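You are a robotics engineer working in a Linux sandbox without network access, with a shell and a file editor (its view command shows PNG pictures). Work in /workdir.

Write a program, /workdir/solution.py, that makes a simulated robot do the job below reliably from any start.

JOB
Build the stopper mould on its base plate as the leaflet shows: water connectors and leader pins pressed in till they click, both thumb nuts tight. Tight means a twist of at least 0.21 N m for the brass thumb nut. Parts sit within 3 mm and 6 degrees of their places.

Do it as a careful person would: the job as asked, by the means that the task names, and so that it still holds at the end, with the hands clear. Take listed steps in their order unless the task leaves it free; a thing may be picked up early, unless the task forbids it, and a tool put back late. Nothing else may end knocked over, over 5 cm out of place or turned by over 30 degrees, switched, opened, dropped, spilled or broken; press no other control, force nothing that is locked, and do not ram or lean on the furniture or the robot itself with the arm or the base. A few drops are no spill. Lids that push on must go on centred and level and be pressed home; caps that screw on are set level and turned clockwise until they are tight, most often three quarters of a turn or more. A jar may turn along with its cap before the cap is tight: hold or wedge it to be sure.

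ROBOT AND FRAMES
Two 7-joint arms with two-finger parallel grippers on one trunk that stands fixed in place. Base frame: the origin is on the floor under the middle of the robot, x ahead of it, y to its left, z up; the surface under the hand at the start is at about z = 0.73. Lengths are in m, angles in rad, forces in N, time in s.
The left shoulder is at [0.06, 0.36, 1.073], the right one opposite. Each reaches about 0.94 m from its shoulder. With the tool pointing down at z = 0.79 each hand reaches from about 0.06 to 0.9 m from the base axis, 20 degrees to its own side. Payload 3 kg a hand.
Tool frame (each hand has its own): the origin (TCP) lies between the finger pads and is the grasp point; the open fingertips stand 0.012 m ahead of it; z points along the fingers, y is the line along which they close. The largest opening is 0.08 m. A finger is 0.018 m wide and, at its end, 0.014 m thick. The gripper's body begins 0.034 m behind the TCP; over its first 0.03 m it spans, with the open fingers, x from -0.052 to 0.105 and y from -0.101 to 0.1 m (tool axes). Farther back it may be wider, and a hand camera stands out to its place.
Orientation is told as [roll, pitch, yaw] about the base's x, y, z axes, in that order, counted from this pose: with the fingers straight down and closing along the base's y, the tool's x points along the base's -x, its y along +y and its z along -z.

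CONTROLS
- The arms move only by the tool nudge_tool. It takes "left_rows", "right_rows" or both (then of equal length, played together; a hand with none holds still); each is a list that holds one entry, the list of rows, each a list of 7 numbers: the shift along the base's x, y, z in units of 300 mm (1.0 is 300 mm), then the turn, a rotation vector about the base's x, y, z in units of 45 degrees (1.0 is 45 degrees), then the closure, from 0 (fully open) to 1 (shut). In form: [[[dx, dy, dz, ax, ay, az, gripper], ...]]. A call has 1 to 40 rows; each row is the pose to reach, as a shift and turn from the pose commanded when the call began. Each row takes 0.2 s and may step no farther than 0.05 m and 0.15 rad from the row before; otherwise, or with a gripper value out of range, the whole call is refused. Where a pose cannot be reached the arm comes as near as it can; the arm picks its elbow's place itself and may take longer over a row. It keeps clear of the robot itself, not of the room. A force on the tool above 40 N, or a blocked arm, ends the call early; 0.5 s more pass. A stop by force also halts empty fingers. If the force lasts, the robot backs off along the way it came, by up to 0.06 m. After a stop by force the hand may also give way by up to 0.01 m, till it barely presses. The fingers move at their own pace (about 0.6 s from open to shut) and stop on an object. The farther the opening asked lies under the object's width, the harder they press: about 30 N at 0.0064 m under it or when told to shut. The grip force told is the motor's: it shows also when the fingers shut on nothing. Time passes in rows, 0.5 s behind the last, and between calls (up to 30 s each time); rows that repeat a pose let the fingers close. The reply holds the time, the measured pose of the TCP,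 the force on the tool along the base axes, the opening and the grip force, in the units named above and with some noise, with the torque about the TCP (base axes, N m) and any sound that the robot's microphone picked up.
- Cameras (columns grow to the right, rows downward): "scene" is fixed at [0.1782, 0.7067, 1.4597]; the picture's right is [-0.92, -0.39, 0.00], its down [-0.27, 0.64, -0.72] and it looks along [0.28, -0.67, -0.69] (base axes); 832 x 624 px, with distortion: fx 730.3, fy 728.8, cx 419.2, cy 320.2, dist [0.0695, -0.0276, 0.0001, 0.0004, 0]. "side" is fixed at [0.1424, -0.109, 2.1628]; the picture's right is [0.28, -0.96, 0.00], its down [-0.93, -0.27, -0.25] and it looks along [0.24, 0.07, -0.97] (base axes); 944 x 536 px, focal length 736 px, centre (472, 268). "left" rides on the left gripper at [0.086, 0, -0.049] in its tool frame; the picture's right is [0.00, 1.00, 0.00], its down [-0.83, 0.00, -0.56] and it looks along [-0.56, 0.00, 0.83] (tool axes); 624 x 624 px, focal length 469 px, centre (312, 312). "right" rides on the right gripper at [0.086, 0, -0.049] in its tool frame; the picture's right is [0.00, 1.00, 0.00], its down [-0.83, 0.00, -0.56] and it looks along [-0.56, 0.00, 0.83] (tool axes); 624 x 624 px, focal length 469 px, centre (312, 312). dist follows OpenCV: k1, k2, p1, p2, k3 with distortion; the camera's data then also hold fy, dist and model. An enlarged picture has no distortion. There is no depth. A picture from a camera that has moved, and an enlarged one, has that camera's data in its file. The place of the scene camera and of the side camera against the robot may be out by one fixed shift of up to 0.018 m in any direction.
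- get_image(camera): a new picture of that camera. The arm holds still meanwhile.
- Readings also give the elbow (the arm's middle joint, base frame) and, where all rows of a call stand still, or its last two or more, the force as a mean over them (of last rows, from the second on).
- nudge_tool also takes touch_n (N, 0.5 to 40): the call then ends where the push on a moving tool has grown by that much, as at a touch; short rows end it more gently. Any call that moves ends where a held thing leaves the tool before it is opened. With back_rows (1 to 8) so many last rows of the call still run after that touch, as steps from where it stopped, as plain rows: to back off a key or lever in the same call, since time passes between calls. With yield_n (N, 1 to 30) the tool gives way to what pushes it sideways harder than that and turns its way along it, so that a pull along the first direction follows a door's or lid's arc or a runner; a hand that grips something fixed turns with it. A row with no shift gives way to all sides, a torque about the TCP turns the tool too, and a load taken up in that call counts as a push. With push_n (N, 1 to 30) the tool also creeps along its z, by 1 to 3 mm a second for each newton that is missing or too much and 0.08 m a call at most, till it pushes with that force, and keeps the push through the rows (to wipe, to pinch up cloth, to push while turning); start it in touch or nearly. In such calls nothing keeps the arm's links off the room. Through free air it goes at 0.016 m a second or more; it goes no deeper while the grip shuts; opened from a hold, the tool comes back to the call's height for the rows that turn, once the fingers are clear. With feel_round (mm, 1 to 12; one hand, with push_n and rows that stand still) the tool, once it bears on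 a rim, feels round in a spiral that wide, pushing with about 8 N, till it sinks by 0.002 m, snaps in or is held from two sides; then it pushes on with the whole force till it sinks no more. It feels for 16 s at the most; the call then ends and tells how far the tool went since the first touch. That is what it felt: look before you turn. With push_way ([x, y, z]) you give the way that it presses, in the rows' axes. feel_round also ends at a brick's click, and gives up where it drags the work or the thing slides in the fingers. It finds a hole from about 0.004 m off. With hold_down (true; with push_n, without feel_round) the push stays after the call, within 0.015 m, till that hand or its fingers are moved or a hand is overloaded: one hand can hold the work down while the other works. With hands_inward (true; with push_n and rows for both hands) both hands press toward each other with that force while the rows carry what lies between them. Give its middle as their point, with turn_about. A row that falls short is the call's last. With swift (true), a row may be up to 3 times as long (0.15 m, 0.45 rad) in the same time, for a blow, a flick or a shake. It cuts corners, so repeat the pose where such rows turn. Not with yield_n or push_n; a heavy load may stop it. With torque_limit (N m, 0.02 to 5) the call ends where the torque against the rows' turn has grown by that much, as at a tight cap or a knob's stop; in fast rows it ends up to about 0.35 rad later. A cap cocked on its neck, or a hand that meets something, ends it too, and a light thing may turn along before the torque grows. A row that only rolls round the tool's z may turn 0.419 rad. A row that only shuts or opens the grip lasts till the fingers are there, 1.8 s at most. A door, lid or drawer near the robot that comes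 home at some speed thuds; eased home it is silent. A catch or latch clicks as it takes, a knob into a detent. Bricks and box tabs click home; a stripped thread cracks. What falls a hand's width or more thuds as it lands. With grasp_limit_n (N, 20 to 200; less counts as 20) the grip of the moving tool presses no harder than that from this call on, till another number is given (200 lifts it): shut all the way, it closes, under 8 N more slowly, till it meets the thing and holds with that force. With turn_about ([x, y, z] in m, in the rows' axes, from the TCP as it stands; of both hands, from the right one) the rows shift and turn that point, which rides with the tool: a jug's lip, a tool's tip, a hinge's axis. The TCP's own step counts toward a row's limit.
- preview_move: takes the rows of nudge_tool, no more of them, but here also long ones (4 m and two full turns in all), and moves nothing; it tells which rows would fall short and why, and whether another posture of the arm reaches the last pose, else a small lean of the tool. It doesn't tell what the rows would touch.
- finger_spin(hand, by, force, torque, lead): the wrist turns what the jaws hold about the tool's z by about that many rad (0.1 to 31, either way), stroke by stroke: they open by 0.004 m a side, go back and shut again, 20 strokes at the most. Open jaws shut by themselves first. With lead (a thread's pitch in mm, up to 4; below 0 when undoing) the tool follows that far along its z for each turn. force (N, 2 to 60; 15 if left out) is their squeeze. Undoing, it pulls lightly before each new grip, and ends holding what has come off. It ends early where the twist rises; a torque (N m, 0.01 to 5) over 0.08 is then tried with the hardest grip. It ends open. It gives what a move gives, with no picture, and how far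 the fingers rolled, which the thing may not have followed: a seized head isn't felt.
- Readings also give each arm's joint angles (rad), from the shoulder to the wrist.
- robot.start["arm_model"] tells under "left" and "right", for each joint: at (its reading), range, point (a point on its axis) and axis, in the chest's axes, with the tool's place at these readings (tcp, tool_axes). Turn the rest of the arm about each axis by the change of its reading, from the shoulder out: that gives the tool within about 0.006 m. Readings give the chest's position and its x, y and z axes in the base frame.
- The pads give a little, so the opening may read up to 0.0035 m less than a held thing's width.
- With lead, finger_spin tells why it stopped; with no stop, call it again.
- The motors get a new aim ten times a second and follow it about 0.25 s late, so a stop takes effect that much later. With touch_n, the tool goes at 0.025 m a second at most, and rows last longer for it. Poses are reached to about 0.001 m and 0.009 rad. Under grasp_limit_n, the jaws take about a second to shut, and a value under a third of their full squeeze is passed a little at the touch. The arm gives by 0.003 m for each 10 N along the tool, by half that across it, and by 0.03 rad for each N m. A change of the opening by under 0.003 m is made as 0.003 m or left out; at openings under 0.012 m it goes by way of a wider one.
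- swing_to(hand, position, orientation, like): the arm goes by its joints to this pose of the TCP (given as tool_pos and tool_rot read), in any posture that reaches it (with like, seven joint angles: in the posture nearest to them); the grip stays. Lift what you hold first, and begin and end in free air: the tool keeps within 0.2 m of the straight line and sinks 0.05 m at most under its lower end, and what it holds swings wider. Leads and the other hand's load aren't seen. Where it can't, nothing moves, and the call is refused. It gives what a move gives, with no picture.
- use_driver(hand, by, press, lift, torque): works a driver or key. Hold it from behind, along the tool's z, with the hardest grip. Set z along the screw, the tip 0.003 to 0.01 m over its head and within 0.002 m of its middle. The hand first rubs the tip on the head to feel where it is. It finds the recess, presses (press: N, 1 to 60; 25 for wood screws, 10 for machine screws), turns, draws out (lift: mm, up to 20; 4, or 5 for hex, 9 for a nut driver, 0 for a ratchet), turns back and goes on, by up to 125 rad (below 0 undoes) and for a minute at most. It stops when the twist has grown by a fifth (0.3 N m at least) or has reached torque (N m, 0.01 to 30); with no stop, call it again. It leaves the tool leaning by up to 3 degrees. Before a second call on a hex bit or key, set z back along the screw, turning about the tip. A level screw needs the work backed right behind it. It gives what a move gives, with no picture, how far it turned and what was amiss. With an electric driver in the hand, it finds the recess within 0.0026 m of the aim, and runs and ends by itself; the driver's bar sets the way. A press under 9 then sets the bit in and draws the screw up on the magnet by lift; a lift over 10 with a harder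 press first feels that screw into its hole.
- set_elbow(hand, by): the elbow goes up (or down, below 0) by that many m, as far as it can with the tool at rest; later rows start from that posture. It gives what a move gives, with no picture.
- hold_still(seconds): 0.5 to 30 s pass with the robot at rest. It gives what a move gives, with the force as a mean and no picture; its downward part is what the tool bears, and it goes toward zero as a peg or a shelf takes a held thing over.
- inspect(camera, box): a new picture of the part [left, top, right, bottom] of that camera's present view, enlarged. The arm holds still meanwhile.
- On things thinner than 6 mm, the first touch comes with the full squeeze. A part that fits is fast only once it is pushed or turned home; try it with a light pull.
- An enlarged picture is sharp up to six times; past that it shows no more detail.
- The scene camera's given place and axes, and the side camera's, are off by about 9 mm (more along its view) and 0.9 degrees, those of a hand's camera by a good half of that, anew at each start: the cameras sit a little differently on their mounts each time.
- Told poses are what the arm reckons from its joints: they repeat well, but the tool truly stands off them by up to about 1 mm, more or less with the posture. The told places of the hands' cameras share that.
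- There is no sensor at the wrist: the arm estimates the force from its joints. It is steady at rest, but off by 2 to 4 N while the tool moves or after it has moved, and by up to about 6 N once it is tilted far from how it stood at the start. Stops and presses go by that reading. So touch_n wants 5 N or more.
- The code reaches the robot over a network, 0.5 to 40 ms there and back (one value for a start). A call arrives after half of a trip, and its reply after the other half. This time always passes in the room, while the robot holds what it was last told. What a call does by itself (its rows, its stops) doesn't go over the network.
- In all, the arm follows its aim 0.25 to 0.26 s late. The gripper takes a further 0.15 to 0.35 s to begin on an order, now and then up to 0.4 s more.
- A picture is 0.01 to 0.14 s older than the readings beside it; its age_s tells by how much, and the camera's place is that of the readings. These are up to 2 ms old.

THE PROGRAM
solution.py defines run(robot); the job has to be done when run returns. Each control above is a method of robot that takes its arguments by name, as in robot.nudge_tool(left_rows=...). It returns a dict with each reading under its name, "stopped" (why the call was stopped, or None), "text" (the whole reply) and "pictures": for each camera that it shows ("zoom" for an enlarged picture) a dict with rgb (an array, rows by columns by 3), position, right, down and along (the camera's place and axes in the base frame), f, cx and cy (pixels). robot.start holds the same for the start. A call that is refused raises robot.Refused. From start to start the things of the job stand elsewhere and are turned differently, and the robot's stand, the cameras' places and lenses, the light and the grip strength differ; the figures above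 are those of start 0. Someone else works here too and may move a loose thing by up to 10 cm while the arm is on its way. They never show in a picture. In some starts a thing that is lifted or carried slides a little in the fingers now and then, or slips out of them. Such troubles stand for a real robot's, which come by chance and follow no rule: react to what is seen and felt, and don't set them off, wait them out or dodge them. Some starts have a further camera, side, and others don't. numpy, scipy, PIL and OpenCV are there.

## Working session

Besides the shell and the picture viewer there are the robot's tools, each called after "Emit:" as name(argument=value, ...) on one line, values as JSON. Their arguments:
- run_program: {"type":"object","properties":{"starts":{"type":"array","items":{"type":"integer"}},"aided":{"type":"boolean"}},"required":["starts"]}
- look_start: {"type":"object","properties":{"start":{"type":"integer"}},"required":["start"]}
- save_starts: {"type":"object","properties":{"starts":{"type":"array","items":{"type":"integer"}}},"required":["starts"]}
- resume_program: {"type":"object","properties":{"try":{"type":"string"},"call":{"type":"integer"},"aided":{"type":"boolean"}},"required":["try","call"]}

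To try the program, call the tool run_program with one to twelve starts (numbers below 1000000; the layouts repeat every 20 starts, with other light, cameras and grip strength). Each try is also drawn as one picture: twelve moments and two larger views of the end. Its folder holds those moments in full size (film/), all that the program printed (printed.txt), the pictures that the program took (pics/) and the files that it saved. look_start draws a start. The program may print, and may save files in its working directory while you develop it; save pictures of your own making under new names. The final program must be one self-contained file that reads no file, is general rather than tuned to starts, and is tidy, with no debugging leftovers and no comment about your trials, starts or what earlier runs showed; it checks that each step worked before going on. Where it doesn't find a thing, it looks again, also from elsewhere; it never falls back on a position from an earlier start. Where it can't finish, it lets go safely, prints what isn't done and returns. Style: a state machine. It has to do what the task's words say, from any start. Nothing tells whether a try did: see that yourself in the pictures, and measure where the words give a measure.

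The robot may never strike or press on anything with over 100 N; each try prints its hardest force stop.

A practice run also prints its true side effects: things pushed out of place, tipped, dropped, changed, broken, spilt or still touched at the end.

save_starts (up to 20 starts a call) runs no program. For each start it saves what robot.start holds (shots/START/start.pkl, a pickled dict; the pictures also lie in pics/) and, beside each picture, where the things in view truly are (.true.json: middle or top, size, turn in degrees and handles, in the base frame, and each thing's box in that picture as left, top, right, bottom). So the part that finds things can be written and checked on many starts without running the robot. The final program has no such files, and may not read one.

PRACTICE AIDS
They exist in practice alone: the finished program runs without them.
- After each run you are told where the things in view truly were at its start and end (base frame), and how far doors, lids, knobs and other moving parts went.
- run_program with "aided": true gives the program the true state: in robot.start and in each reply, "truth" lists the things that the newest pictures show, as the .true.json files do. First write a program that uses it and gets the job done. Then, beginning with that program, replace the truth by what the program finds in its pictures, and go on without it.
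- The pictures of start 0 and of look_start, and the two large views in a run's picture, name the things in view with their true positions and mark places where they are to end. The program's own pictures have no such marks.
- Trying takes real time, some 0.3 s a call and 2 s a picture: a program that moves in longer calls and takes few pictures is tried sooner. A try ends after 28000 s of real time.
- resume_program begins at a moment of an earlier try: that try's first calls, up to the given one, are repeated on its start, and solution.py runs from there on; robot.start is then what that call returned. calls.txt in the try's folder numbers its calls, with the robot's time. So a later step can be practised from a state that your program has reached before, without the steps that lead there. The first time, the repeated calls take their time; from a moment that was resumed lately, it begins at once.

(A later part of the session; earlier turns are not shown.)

Emit:
run_program(starts=[20,22,24,31,32,33,35,37,38,45])

```text
start 20: the program ran to its end; ended at 1527 s after 687 calls; force stops 0; side effects: none; picture: runs/028_start20/film.png
truly, at the start (base frame, m): black ejector plate middle [0.41, 0.214, 0.737], turned -101.0 degrees; red retainer plate middle [0.511, 0.266, 0.735], turned -90.0 degrees; silver core plate middle [0.603, 0.326, 0.739], turned 97.0 degrees; blue clamp plate middle [0.7, 0.269, 0.735], turned -94.0 degrees; ejector pin middle [0.69, -0.167, 0.779], turned -90.0 degrees; copper core middle [0.482, -0.194, 0.747], turned -138.0 degrees; ejector pin middle [0.69, -0.212, 0.779], turned -90.0 degrees; copper core middle [0.769, -0.179, 0.747], turned -7.0 degrees; ejector pin middle [0.69, -0.257, 0.779], turned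 -90.0 degrees; copper core middle [0.542, -0.253, 0.747], turned 136.0 degrees; yellow return spring middle [0.417, -0.396, 0.742], turned 70.0 degrees; green riser block middle [0.468, 0.401, 0.755], turned 135.0 degrees; yellow return spring middle [0.392, -0.17, 0.742], turned 40.0 degrees; green riser block middle [0.434, 0.104, 0.755], turned 79.0 degrees; black leader pin middle [0.678, 0.073, 0.738], turned 95.0 degrees; brass thumb nut middle [0.642, -0.406, 0.744], turned -106.0 degrees
truly, at the end (base frame, m): black ejector plate middle [0.56, 0.01, 0.753], turned -90.0 degrees; red retainer plate middle [0.56, 0.01, 0.765], turned -90.0 degrees; silver core plate middle [0.56, 0.01, 0.805], turned 90.0 degrees; blue clamp plate middle [0.56, 0.01, 0.819], turned -90.0 degrees; ejector pin middle [0.56, 0.01, 0.798], turned -70.0 degrees; copper core middle [0.56, 0.036, 0.825], turned -112.0 degrees; ejector pin middle [0.56, 0.036, 0.798], turned -49.0 degrees; copper core middle [0.56, -0.016, 0.825], turned 162.0 degrees; ejector pin middle [0.56, -0.016, 0.798], turned -53.0 degrees; copper core middle [0.56, 0.01, 0.825], turned 166.0 degrees; yellow return spring middle [0.56, -0.04, 0.783], turned 100.0 degrees; green riser block middle [0.56, -0.076, 0.771], turned 90.0 degrees; yellow return spring middle [0.56, 0.06, 0.783], turned 71.0 degrees; green riser block middle [0.559, 0.096, 0.771], turned 90.0 degrees; black leader pin middle [0.56, -0.04, 0.821], turned 105.0 degrees; brass thumb nut middle [0.56, -0.076, 0.838], turned -13.0 degrees
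#182 set_aside: the right arm's swing was cut short (stopped (right hand): the held thing left the tool; the commanded pose is now the measured one)
#687 The mould is built.

start 22: the program ran to its end; ended at 1434 s after 632 calls; force stops 0; side effects: none; picture: runs/028_start22/film.png
truly, at the start (base frame, m): black ejector plate middle [0.405, 0.227, 0.737], turned -91.0 degrees; red retainer plate middle [0.399, 0.031, 0.735], turned -105.0 degrees; silver core plate middle [0.591, 0.253, 0.739], turned -94.0 degrees; blue clamp plate middle [0.772, 0.328, 0.735], turned 155.0 degrees; ejector pin middle [0.69, -0.167, 0.779], turned -90.0 degrees; copper core middle [0.696, -0.048, 0.747], turned -28.0 degrees; ejector pin middle [0.69, -0.212, 0.779], turned -90.0 degrees; copper core middle [0.765, -0.354, 0.747], turned -56.0 degrees; ejector pin middle [0.69, -0.257, 0.779], turned -90.0 degrees; copper core middle [0.423, -0.414, 0.747], turned 133.0 degrees; yellow return spring middle [0.517, -0.185, 0.742], turned 25.0 degrees; green riser block middle [0.511, 0.433, 0.755], turned 168.0 degrees; yellow return spring middle [0.468, -0.072, 0.742], turned -123.0 degrees; green riser block middle [0.509, 0.268, 0.755], turned 86.0 degrees; black leader pin middle [0.548, -0.359, 0.738], turned -11.0 degrees; brass thumb nut middle [0.641, -0.354, 0.744], turned 50.0 degrees
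truly, at the end (base frame, m): black ejector plate middle [0.56, 0.01, 0.753], turned -90.0 degrees; red retainer plate middle [0.56, 0.01, 0.765], turned -90.0 degrees; silver core plate middle [0.56, 0.01, 0.805], turned -90.0 degrees; blue clamp plate middle [0.56, 0.01, 0.819], turned 90.0 degrees; ejector pin middle [0.56, 0.01, 0.798], turned -70.0 degrees; copper core middle [0.561, 0.01, 0.825], turned 23.0 degrees; ejector pin middle [0.56, 0.036, 0.798], turned -49.0 degrees; copper core middle [0.56, -0.016, 0.825], turned -6.0 degrees; ejector pin middle [0.56, -0.016, 0.798], turned -49.0 degrees; copper core middle [0.56, 0.036, 0.825], turned -137.0 degrees; yellow return spring middle [0.56, 0.06, 0.783], turned 54.0 degrees; green riser block middle [0.56, -0.076, 0.771], turned 90.0 degrees; yellow return spring middle [0.56, -0.041, 0.783], turned -53.0 degrees; green riser block middle [0.56, 0.096, 0.771], turned 90.0 degrees; black leader pin middle [0.56, 0.06, 0.821], turned -72.0 degrees; brass thumb nut middle [0.56, 0.096, 0.838], turned 44.0 degrees
#191 take: the right hand does not hold the red connector as it should
#632 The mould is built.

start 24: the program ran to its end; ended at 1369 s after 566 calls; force stops 0; side effects: none; picture: runs/028_start24/film.png
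truly, at the start (base frame, m): black ejector plate middle [0.311, 0.232, 0.737], turned 84.0 degrees; red retainer plate middle [0.41, 0.332, 0.735], turned -90.0 degrees; silver core plate middle [0.495, 0.363, 0.739], turned -87.0 degrees; blue clamp plate middle [0.594, 0.316, 0.735], turned 98.0 degrees; ejector pin middle [0.59, -0.067, 0.779], turned -90.0 degrees; copper core middle [0.451, -0.115, 0.747], turned -13.0 degrees; ejector pin middle [0.59, -0.112, 0.779], turned -90.0 degrees; copper core middle [0.449, -0.059, 0.747], turned -80.0 degrees; ejector pin middle [0.59, -0.157, 0.779], turned -90.0 degrees; copper core middle [0.396, -0.17, 0.747], turned 33.0 degrees; yellow return spring middle [0.285, 0.046, 0.742], turned 127.0 degrees; green riser block middle [0.336, 0.413, 0.755], turned 18.0 degrees; yellow return spring middle [0.29, -0.255, 0.742], turned 107.0 degrees; green riser block middle [0.439, 0.528, 0.755], turned -123.0 degrees; black leader pin middle [0.361, -0.118, 0.738], turned 20.0 degrees; brass thumb nut middle [0.397, -0.267, 0.744], turned -2.0 degrees
truly, at the end (base frame, m): black ejector plate middle [0.46, 0.11, 0.753], turned 90.0 degrees; red retainer plate middle [0.46, 0.11, 0.765], turned -90.0 degrees; silver core plate middle [0.46, 0.11, 0.805], turned -90.0 degrees; blue clamp plate middle [0.46, 0.11, 0.819], turned 90.0 degrees; ejector pin middle [0.46, 0.136, 0.798], turned -50.0 degrees; copper core middle [0.46, 0.11, 0.825], turned 40.0 degrees; ejector pin middle [0.46, 0.11, 0.798], turned -71.0 degrees; copper core middle [0.46, 0.084, 0.825], turned -51.0 degrees; ejector pin middle [0.46, 0.084, 0.798], turned -71.0 degrees; copper core middle [0.46, 0.136, 0.825], turned 43.0 degrees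; yellow return spring middle [0.46, 0.06, 0.783], turned 96.0 degrees; green riser block middle [0.46, 0.023, 0.771], turned -90.0 degrees; yellow return spring middle [0.46, 0.159, 0.783], turned 157.0 degrees; green riser block middle [0.46, 0.196, 0.771], turned -90.0 degrees; black leader pin middle [0.46, 0.061, 0.821], turned -92.0 degrees; brass thumb nut middle [0.46, 0.196, 0.838], turned 26.0 degrees
#566 The mould is built.

start 31: the program ran to its end; ended at 1504 s after 667 calls; force stops 0; side effects: none; picture: runs/028_start31/film.png
truly, at the start (base frame, m): black ejector plate middle [0.484, 0.507, 0.737], turned 143.0 degrees; red retainer plate middle [0.407, 0.21, 0.735], turned -102.0 degrees; silver core plate middle [0.616, 0.309, 0.739], turned -101.0 degrees; blue clamp plate middle [0.716, 0.302, 0.735], turned 87.0 degrees; ejector pin middle [0.69, -0.117, 0.779], turned -90.0 degrees; copper core middle [0.559, -0.32, 0.747], turned -68.0 degrees; ejector pin middle [0.69, -0.162, 0.779], turned -90.0 degrees; copper core middle [0.416, -0.009, 0.747], turned -119.0 degrees; ejector pin middle [0.69, -0.207, 0.779], turned -90.0 degrees; copper core middle [0.68, 0.016, 0.747], turned -166.0 degrees; yellow return spring middle [0.404, 0.046, 0.742], turned -62.0 degrees; green riser block middle [0.499, 0.307, 0.755], turned 169.0 degrees; yellow return spring middle [0.388, -0.206, 0.742], turned -17.0 degrees; green riser block middle [0.399, 0.36, 0.755], turned 114.0 degrees; black leader pin middle [0.739, 0.034, 0.738], turned 62.0 degrees; brass thumb nut middle [0.5, -0.205, 0.744], turned 119.0 degrees
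truly, at the end (base frame, m): black ejector plate middle [0.56, 0.06, 0.753], turned 90.0 degrees; red retainer plate middle [0.56, 0.06, 0.765], turned -90.0 degrees; silver core plate middle [0.56, 0.06, 0.805], turned -90.0 degrees; blue clamp plate middle [0.56, 0.06, 0.819], turned 90.0 degrees; ejector pin middle [0.56, 0.034, 0.798], turned -68.0 degrees; copper core middle [0.56, 0.06, 0.825], turned -24.0 degrees; ejector pin middle [0.56, 0.06, 0.798], turned -71.0 degrees; copper core middle [0.56, 0.086, 0.825], turned -48.0 degrees; ejector pin middle [0.56, 0.086, 0.798], turned -49.0 degrees; copper core middle [0.56, 0.034, 0.825], turned -98.0 degrees; yellow return spring middle [0.56, 0.109, 0.783], turned -32.0 degrees; green riser block middle [0.56, 0.146, 0.771], turned 90.0 degrees; yellow return spring middle [0.56, 0.01, 0.783], turned 14.0 degrees; green riser block middle [0.56, -0.026, 0.771], turned 90.0 degrees; black leader pin middle [0.56, 0.11, 0.822], turned -72.0 degrees; brass thumb nut middle [0.56, 0.146, 0.838], turned 128.0 degrees
#575 carry_over: the left hand does not hold the blue clamp plate as it should
#584 check: the blue clamp plate is not at its place
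#594 pr:0.80 lr:0.79 tn:0.95 tn:0.96 bcp:1.04
#667 The mould is built.

start 32: the program ran to its end; ended at 1614 s after 578 calls; force stops 0; side effects: none; picture: runs/028_start32/film.png
truly, at the start (base frame, m): black ejector plate middle [0.375, 0.23, 0.737], turned -60.0 degrees; red retainer plate middle [0.441, 0.417, 0.735], turned 135.0 degrees; silver core plate middle [0.568, 0.364, 0.739], turned -90.0 degrees; blue clamp plate middle [0.666, 0.269, 0.735], turned -94.0 degrees; ejector pin middle [0.64, -0.167, 0.779], turned -90.0 degrees; copper core middle [0.601, -0.032, 0.747], turned 73.0 degrees; ejector pin middle [0.64, -0.212, 0.779], turned -90.0 degrees; copper core middle [0.528, -0.213, 0.747], turned -114.0 degrees; ejector pin middle [0.64, -0.257, 0.779], turned -90.0 degrees; copper core middle [0.441, -0.273, 0.747], turned 20.0 degrees; yellow return spring middle [0.366, -0.069, 0.742], turned -110.0 degrees; green riser block middle [0.327, 0.366, 0.755], turned 149.0 degrees; yellow return spring middle [0.654, -0.09, 0.742], turned -117.0 degrees; green riser block middle [0.624, 0.117, 0.755], turned 1.0 degrees; black leader pin middle [0.415, -0.378, 0.738], turned -40.0 degrees; brass thumb nut middle [0.666, -0.333, 0.744], turned -7.0 degrees
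truly, at the end (base frame, m): black ejector plate middle [0.51, 0.01, 0.753], turned -90.0 degrees; red retainer plate middle [0.51, 0.01, 0.765], turned 90.0 degrees; silver core plate middle [0.51, 0.01, 0.805], turned -90.0 degrees; blue clamp plate middle [0.51, 0.01, 0.819], turned -90.0 degrees; ejector pin middle [0.51, 0.01, 0.798], turned -71.0 degrees; copper core middle [0.51, -0.016, 0.825], turned 159.0 degrees; ejector pin middle [0.51, 0.036, 0.798], turned -50.0 degrees; copper core middle [0.511, 0.036, 0.825], turned -23.0 degrees; ejector pin middle [0.51, -0.016, 0.798], turned -50.0 degrees; copper core middle [0.51, 0.01, 0.825], turned 25.0 degrees; yellow return spring middle [0.51, -0.041, 0.783], turned -100.0 degrees; green riser block middle [0.51, -0.076, 0.771], turned 90.0 degrees; yellow return spring middle [0.51, 0.06, 0.783], turned -100.0 degrees; green riser block middle [0.51, 0.096, 0.771], turned 90.0 degrees; black leader pin middle [0.51, 0.06, 0.822], turned -94.0 degrees; brass thumb nut middle [0.51, 0.096, 0.838], turned 23.0 degrees
#578 The mould is built.

start 33: the program ran to its end; ended at 1376 s after 581 calls; force stops 0; side effects: none; picture: runs/028_start33/film.png
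truly, at the start (base frame, m): black ejector plate middle [0.403, 0.188, 0.737], turned -78.0 degrees; red retainer plate middle [0.552, 0.184, 0.735], turned 172.0 degrees; silver core plate middle [0.61, 0.363, 0.739], turned 88.0 degrees; blue clamp plate middle [0.711, 0.237, 0.735], turned -94.0 degrees; ejector pin middle [0.69, -0.167, 0.779], turned -90.0 degrees; copper core middle [0.464, -0.154, 0.747], turned 117.0 degrees; ejector pin middle [0.69, -0.212, 0.779], turned -90.0 degrees; copper core middle [0.659, -0.329, 0.747], turned 107.0 degrees; ejector pin middle [0.69, -0.257, 0.779], turned -90.0 degrees; copper core middle [0.486, -0.368, 0.747], turned -52.0 degrees; yellow return spring middle [0.558, -0.36, 0.742], turned -94.0 degrees; green riser block middle [0.404, 0.443, 0.755], turned 164.0 degrees; yellow return spring middle [0.489, -0.205, 0.742], turned 63.0 degrees; green riser block middle [0.518, 0.28, 0.755], turned 55.0 degrees; black leader pin middle [0.684, 0.02, 0.738], turned 123.0 degrees; brass thumb nut middle [0.566, -0.414, 0.744], turned -103.0 degrees
truly, at the end (base frame, m): black ejector plate middle [0.56, 0.01, 0.753], turned -90.0 degrees; red retainer plate middle [0.56, 0.01, 0.765], turned 90.0 degrees; silver core plate middle [0.56, 0.009, 0.805], turned 90.0 degrees; blue clamp plate middle [0.56, 0.01, 0.819], turned -90.0 degrees; ejector pin middle [0.56, 0.01, 0.798], turned -71.0 degrees; copper core middle [0.56, 0.036, 0.825], turned 126.0 degrees; ejector pin middle [0.56, 0.036, 0.798], turned -50.0 degrees; copper core middle [0.56, 0.01, 0.825], turned 157.0 degrees; ejector pin middle [0.56, -0.016, 0.798], turned -49.0 degrees; copper core middle [0.56, -0.016, 0.825], turned -1.0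 degrees; yellow return spring middle [0.56, 0.06, 0.783], turned -64.0 degrees; green riser block middle [0.56, -0.076, 0.771], turned 90.0 degrees; yellow return spring middle [0.56, -0.04, 0.783], turned 93.0 degrees; green riser block middle [0.56, 0.096, 0.771], turned -90.0 degrees; black leader pin middle [0.56, -0.041, 0.821], turned -86.0 degrees; brass thumb nut middle [0.56, 0.096, 0.838], turned -31.0 degrees
#581 The mould is built.

start 35: the program ran to its end; ended at 1542 s after 676 calls; force stops 0; side effects: none; picture: runs/028_start35/film.png
truly, at the start (base frame, m): black ejector plate middle [0.265, -0.034, 0.737], turned -46.0 degrees; red retainer plate middle [0.532, 0.014, 0.735], turned 111.0 degrees; silver core plate middle [0.412, 0.353, 0.739], turned 79.0 degrees; blue clamp plate middle [0.607, 0.342, 0.735], turned 20.0 degrees; ejector pin middle [0.54, -0.167, 0.779], turned -90.0 degrees; copper core middle [0.5, 0.162, 0.747], turned 124.0 degrees; ejector pin middle [0.54, -0.212, 0.779], turned -90.0 degrees; copper core middle [0.381, -0.17, 0.747], turned 61.0 degrees; ejector pin middle [0.54, -0.257, 0.779], turned -90.0 degrees; copper core middle [0.36, -0.221, 0.747], turned -137.0 degrees; yellow return spring middle [0.244, 0.144, 0.742], turned -139.0 degrees; green riser block middle [0.302, 0.119, 0.755], turned 169.0 degrees; yellow return spring middle [0.708, -0.209, 0.742], turned -81.0 degrees; green riser block middle [0.324, 0.415, 0.755], turned -178.0 degrees; black leader pin middle [0.574, -0.379, 0.738], turned 179.0 degrees; brass thumb nut middle [0.296, -0.181, 0.744], turned 86.0 degrees
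truly, at the end (base frame, m): black ejector plate middle [0.41, 0.01, 0.753], turned -90.0 degrees; red retainer plate middle [0.41, 0.01, 0.765], turned 90.0 degrees; silver core plate middle [0.41, 0.01, 0.805], turned 90.0 degrees; blue clamp plate middle [0.41, 0.01, 0.819], turned 90.0 degrees; ejector pin middle [0.41, 0.01, 0.798], turned -71.0 degrees; copper core middle [0.41, 0.01, 0.825], turned 133.0 degrees; ejector pin middle [0.41, 0.036, 0.798], turned -71.0 degrees; copper core middle [0.41, -0.016, 0.825], turned 69.0 degrees; ejector pin middle [0.41, -0.016, 0.798], turned -49.0 degrees; copper core middle [0.41, 0.036, 0.825], turned -111.0 degrees; yellow return spring middle [0.41, 0.06, 0.783], turned 152.0 degrees; green riser block middle [0.41, 0.096, 0.771], turned -90.0 degrees; yellow return spring middle [0.41, -0.04, 0.783], turned -52.0 degrees; green riser block middle [0.41, -0.075, 0.771], turned 90.0 degrees; black leader pin middle [0.41, 0.06, 0.821], turned -93.0 degrees; brass thumb nut middle [0.41, 0.096, 0.838], turned 96.0 degrees
#151 take: the right hand was held up (stopped in row 13 (right hand): the force on the tool changed by as much as was asked; the commanded pose now lies o
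#178 take: the right hand was held up (stopped in row 13 (right hand): the force on the tool changed by as much as was asked; the commanded pose now lies o
#199 take: the right hand was held up (stopped in row 13 (right hand): the force on the tool changed by as much as was asked; the commanded pose now lies o
#676 The mould is built.

start 37: the program ran to its end; ended at 2106 s after 1373 calls; force stops 0; side effects: none; picture: runs/028_start37/film.png
truly, at the start (base frame, m): black ejector plate middle [0.353, 0.194, 0.737], turned -70.0 degrees; red retainer plate middle [0.422, 0.41, 0.735], turned -154.0 degrees; silver core plate middle [0.489, 0.205, 0.739], turned -88.0 degrees; blue clamp plate middle [0.65, 0.29, 0.735], turned 130.0 degrees; ejector pin middle [0.59, -0.217, 0.779], turned -90.0 degrees; copper core middle [0.326, -0.153, 0.747], turned -100.0 degrees; ejector pin middle [0.59, -0.262, 0.779], turned -90.0 degrees; copper core middle [0.546, -0.056, 0.747], turned 1.0 degrees; ejector pin middle [0.59, -0.307, 0.779], turned -90.0 degrees; copper core middle [0.376, -0.196, 0.747], turned -154.0 degrees; yellow return spring middle [0.556, 0.107, 0.742], turned -142.0 degrees; green riser block middle [0.32, 0.305, 0.755], turned -90.0 degrees; yellow return spring middle [0.272, -0.063, 0.742], turned -33.0 degrees; green riser block middle [0.41, 0.305, 0.755], turned -90.0 degrees; black leader pin middle [0.323, -0.06, 0.738], turned 74.0 degrees; brass thumb nut middle [0.303, -0.21, 0.744], turned -44.0 degrees
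truly, at the end (base frame, m): black ejector plate middle [0.46, -0.04, 0.753], turned -90.0 degrees; red retainer plate middle [0.46, -0.04, 0.765], turned 90.0 degrees; silver core plate middle [0.489, 0.205, 0.739], turned -88.0 degrees; blue clamp plate middle [0.65, 0.29, 0.735], turned 130.0 degrees; ejector pin middle [0.46, -0.04, 0.798], turned -71.0 degrees; copper core middle [0.326, -0.153, 0.747], turned -100.0 degrees; ejector pin middle [0.46, -0.014, 0.798], turned -50.0 degrees; copper core middle [0.546, -0.056, 0.747], turned 1.0 degrees; ejector pin middle [0.46, -0.067, 0.798], turned -49.0 degrees; copper core middle [0.376, -0.196, 0.747], turned -154.0 degrees; yellow return spring middle [0.594, 0.151, 0.742], turned -145.0 degrees; green riser block middle [0.32, 0.305, 0.755], turned -90.0 degrees; yellow return spring middle [0.46, 0.01, 0.783], turned -4.0 degrees; green riser block middle [0.41, 0.305, 0.755], turned -90.0 degrees; black leader pin middle [0.323, -0.06, 0.738], turned 74.0 degrees; brass thumb nut middle [0.303, -0.21, 0.744], turned -44.0 degrees
#263 carry_over: the left hand was held up (stopped in row 5 (left hand): the held thing left the tool; the commanded pose is now the measured one)
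#297 take: the left hand was held up (stopped in row 7 (left hand): the held thing left the tool; the commanded pose is now the measured one)
#396 take: the left hand does not hold the return spring as it should
#485 take: the right hand does not hold the return spring as it should
#591 take: the left hand does not hold the return spring as it should
#680 take: the right hand does not hold the return spring as it should
#773 take: the left hand does not hold the return spring as it should
#859 take: the return spring is not where it was
#959 take: the right hand does not hold the return spring as it should
#1046 take: the left hand does not hold the return spring as it should
#1198 insert: the return spring does not go in
#1230 insert: the return spring does not go in
#1283 insert: the return spring does not go in
#1315 insert: the return spring does not go in
#1368 insert: the return spring does not go in
#1373 Not done: return spring, riser block, riser block, silver core plate, leader pin, leader pin, copper core, copper core, copper core, blue clamp plate,

start 38: the program ran to its end; ended at 1311 s after 559 calls; force stops 0; side effects: none; picture: runs/028_start38/film.png
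truly, at the start (base frame, m): black ejector plate middle [0.419, 0.365, 0.737], turned 78.0 degrees; red retainer plate middle [0.706, 0.246, 0.735], turned -123.0 degrees; silver core plate middle [0.521, 0.418, 0.739], turned -94.0 degrees; blue clamp plate middle [0.735, 0.507, 0.735], turned -120.0 degrees; ejector pin middle [0.69, -0.017, 0.779], turned -90.0 degrees; copper core middle [0.518, -0.179, 0.747], turned -92.0 degrees; ejector pin middle [0.69, -0.062, 0.779], turned -90.0 degrees; copper core middle [0.689, -0.165, 0.747], turned -71.0 degrees; ejector pin middle [0.69, -0.107, 0.779], turned -90.0 degrees; copper core middle [0.647, 0.114, 0.747], turned -61.0 degrees; yellow return spring middle [0.424, 0.009, 0.742], turned 89.0 degrees; green riser block middle [0.416, 0.225, 0.755], turned 56.0 degrees; yellow return spring middle [0.459, -0.197, 0.742], turned 8.0 degrees; green riser block middle [0.491, 0.616, 0.755], turned -108.0 degrees; black leader pin middle [0.382, 0.08, 0.738], turned -11.0 degrees; brass thumb nut middle [0.717, 0.133, 0.744], turned -75.0 degrees
truly, at the end (base frame, m): black ejector plate middle [0.56, 0.16, 0.753], turned -90.0 degrees; silver core plate middle [0.56, 0.16, 0.805], turned -90.0 degrees; blue clamp plate middle [0.56, 0.16, 0.819], turned -90.0 degrees; ejector pin middle [0.56, 0.16, 0.798], turned -89.0 degrees; copper core middle [0.56, 0.186, 0.825], turned -61.0 degrees; ejector pin middle [0.56, 0.134, 0.798], turned -70.0 degrees; copper core middle [0.56, 0.16, 0.825], turned -41.0 degrees; ejector pin middle [0.56, 0.186, 0.798], turned -69.0 degrees; copper core middle [0.56, 0.134, 0.825], turned 46.0 degrees; yellow return spring middle [0.56, 0.21, 0.782], turned 99.0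 degrees; yellow return spring middle [0.56, 0.11, 0.783], turned 38.0 degrees; green riser block middle [0.56, 0.246, 0.771], turned -90.0 degrees; black leader pin middle [0.56, 0.11, 0.821], turned 90.0 degrees; brass thumb nut middle [0.56, 0.246, 0.838], turned -105.0 degrees; black leader pin middle [0.56, 0.21, 0.822], turned -73.0 degrees; brass thumb nut middle [0.56, 0.074, 0.838], turned -88.0 degrees
#559 The mould is built.

start 45: the program ran to its end; ended at 1412 s after 590 calls; force stops 0; side effects: none; picture: runs/028_start45/film.png
truly, at the start (base frame, m): black ejector plate middle [0.461, 0.254, 0.737], turned -84.0 degrees; red retainer plate middle [0.75, 0.07, 0.735], turned 38.0 degrees; silver core plate middle [0.65, 0.324, 0.739], turned -90.0 degrees; blue clamp plate middle [0.732, 0.349, 0.735], turned -88.0 degrees; ejector pin middle [0.74, -0.117, 0.779], turned -90.0 degrees; copper core middle [0.435, -0.02, 0.747], turned -144.0 degrees; ejector pin middle [0.74, -0.162, 0.779], turned -90.0 degrees; copper core middle [0.455, 0.081, 0.747], turned 71.0 degrees; ejector pin middle [0.74, -0.207, 0.779], turned -90.0 degrees; copper core middle [0.512, -0.174, 0.747], turned 79.0 degrees; yellow return spring middle [0.697, -0.069, 0.742], turned -57.0 degrees; green riser block middle [0.552, 0.529, 0.755], turned 82.0 degrees; yellow return spring middle [0.48, -0.104, 0.742], turned 48.0 degrees; green riser block middle [0.52, 0.383, 0.755], turned 16.0 degrees; black leader pin middle [0.577, -0.334, 0.738], turned 150.0 degrees; brass thumb nut middle [0.563, -0.124, 0.744], turned -122.0 degrees
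truly, at the end (base frame, m): black ejector plate middle [0.61, 0.06, 0.753], turned -90.0 degrees; red retainer plate middle [0.61, 0.06, 0.765], turned 90.0 degrees; silver core plate middle [0.61, 0.06, 0.805], turned -90.0 degrees; blue clamp plate middle [0.61, 0.06, 0.819], turned -90.0 degrees; ejector pin middle [0.61, 0.034, 0.798], turned -71.0 degrees; copper core middle [0.61, 0.061, 0.825], turned -114.0 degrees; ejector pin middle [0.61, 0.086, 0.798], turned -70.0 degrees; copper core middle [0.611, 0.086, 0.825], turned 86.0 degrees; ejector pin middle [0.61, 0.06, 0.798], turned -50.0 degrees; copper core middle [0.61, 0.034, 0.825], turned 111.0 degrees; yellow return spring middle [0.61, 0.01, 0.782], turned -66.0 degrees; green riser block middle [0.61, -0.026, 0.771], turned 90.0 degrees; yellow return spring middle [0.61, 0.109, 0.782], turned 98.0 degrees; green riser block middle [0.61, 0.146, 0.771], turned -90.0 degrees; black leader pin middle [0.61, 0.01, 0.821], turned 124.0 degrees; brass thumb nut middle [0.61, -0.026, 0.838], turned -115.0 degrees
#590 The mould is built.
```

```bash
cd /workdir; ls; wc -l src/*.py
```

```text
__pycache__
an1.py
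bench.py
build.py
cal.npy
cal1.py
cal2.npy
cal2.py
dbg.py
dev.py
devcal.py
dump.py
dump.txt
ex1.py
ex2.py
ex3.py
ex4.py
ex5.py
exams.py
fixup.py
flow.sh
lg.sh
log.txt
mont.py
off.py
p.py
pics
rect.py
runs
shots
solution.py
src
src_v1
src_v2
start0
stress.py
stress_pins.py
t.py
t1.py
tf.sh
tfind.py
tmap.py
tplan.py
tplan2.py
v
vlib.py
xlib.py
    82 src/a_geom.py
   335 src/b_shapes.py
   328 src/c_vision.py
   296 src/d_find.py
   158 src/e_hand.py
   514 src/f_plan.py
   529 src/g_build.py
    80 src/kin.py
   125 src/z_dev.py
  2447 total
```

```bash
cd /workdir; cat flow.sh lg.sh; bash flow.sh 028_start37 | cut -c1-220 | head -120
```

```text
#!/bin/bash
# compact flow of a run's log
awk -F'#' -v a=${2:-0} -v b=${3:-99999} '{split($2,x," "); n=x[1]+0; if (n>0) cur=n; if (cur>=a && cur<=b) print}' /workdir/runs/$1/log.txt | grep "^==\|^  - \|exam:\|^[a-z_]*: " | python3 -c "
import sys,re
for l in sys.stdin:
    l=l.rstrip()
    if m:=re.match(r'== (#\d+) take (\d+) (.*) (\w)\w+>(\w)\w+ aside=(\w)',l): print('\n'+m[1],m[2],''.join(w[0] for w in m[3].split()),m[4]+m[5]+('A' if m[6]=='T' else ''),end='')
    elif m:=re.search(r'exam: (.*) lead (\S+) score (\S+)',l): print(' x('+''.join(w[0] for w in m[1].split()),m[2][1:],m[3][1:]+')',end='')
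    elif l.startswith('  - '):
        if l.split()[2] not in ('examine','carry_over','let_go','check','recover','insert','press','hand_over'): print('',l.split()[2],end='')
    elif not re.match(r'\w+:0',l): print(' ['+l[:70]+']',end='')
print()" | grep -v "^#[0-9]* [0-9]* [a-z]* [lr][lr]\( screw\)\?$"
#!/bin/bash
# lg.sh run from to
awk -F'#' -v a=$2 -v b=$3 '{split($2,x," "); n=x[1]+0; if (n>0) cur=n; if (cur>=a && cur<=b) print}' /workdir/runs/$1/log.txt | grep -v "^base\|^  - \|press \[" | sed 's/nudge_tool //; s/{.touch_n.: /{/' | cut -c1-${4:-150}
 locate_base survey x(tn .95 .96) x(tn .92 .95) x(rs .87 .96) x(cc .86 .91) x(cc .85 .91) x(rs .84 .96) x(cc .76 .91) x(lp .69 .76) x(bc .68 .89) x(rc .63 .90) x(lp .55 .77)
#253 6 rrp ll [carry_over: the left hand was held up (stopped in row 5 (left hand): t] search
#289 7 rs ll [take: the left hand was held up (stopped in row 7 (left hand): the hel] search x(rs .00 .00) x(rs .56 .52) search_wide x(rs .57 .54) x(rs .26 .11) survey x(rs .52 .54)
#390 7 rs ll [take: the left hand does not hold the return spring as it should] search x(rs .00 .55) search_wide x(rs .57 .55) survey x(rs .55 .54)
#478 7 rs rr [take: the right hand does not hold the return spring as it should] search x(rs .00 .54) search_wide x(rs .58 .55) survey x(rs .56 .55)
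#584 8 rs ll [take: the left hand does not hold the return spring as it should] search x(rs .00 .55) search_wide x(rs .58 .55) survey x(rs .49 .51)
#673 8 rs rr [take: the right hand does not hold the return spring as it should] search x(rs .00 .56) search_wide x(rs .59 .54) survey x(rs .60 .55) x(rs .21 .07)
#767 8 rs ll [take: the left hand does not hold the return spring as it should] search x(rs .00 .55) search_wide x(rs .60 .55) survey x(rs .57 .55)
#855 8 rs rr [take: the return spring is not where it was] search x(rs .00 .56) search_wide x(rs .58 .55) survey x(rs .53 .55) x(rs .22 .08) x(rs .21 .18)
#952 8 rs rr [take: the right hand does not hold the return spring as it should] search x(rs .48 .55) search_wide x(rs .50 .53) survey x(rs .49 .49)
#1040 8 rs ll [take: the left hand does not hold the return spring as it should] search x(rs .00 .55) x(rs .22 .05) search_wide x(rs .50 .55) survey x(rs .52 .52)
#1134 8 rs rr set_aside search
#1164 8 rs ll [insert: the return spring does not go in] [insert: the return spring does not go in] set_aside search
#1245 8 rs ll [insert: the return spring does not go in] [insert: the return spring does not go in] set_aside search
#1330 8 rs ll [insert: the return spring does not go in] finish
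```

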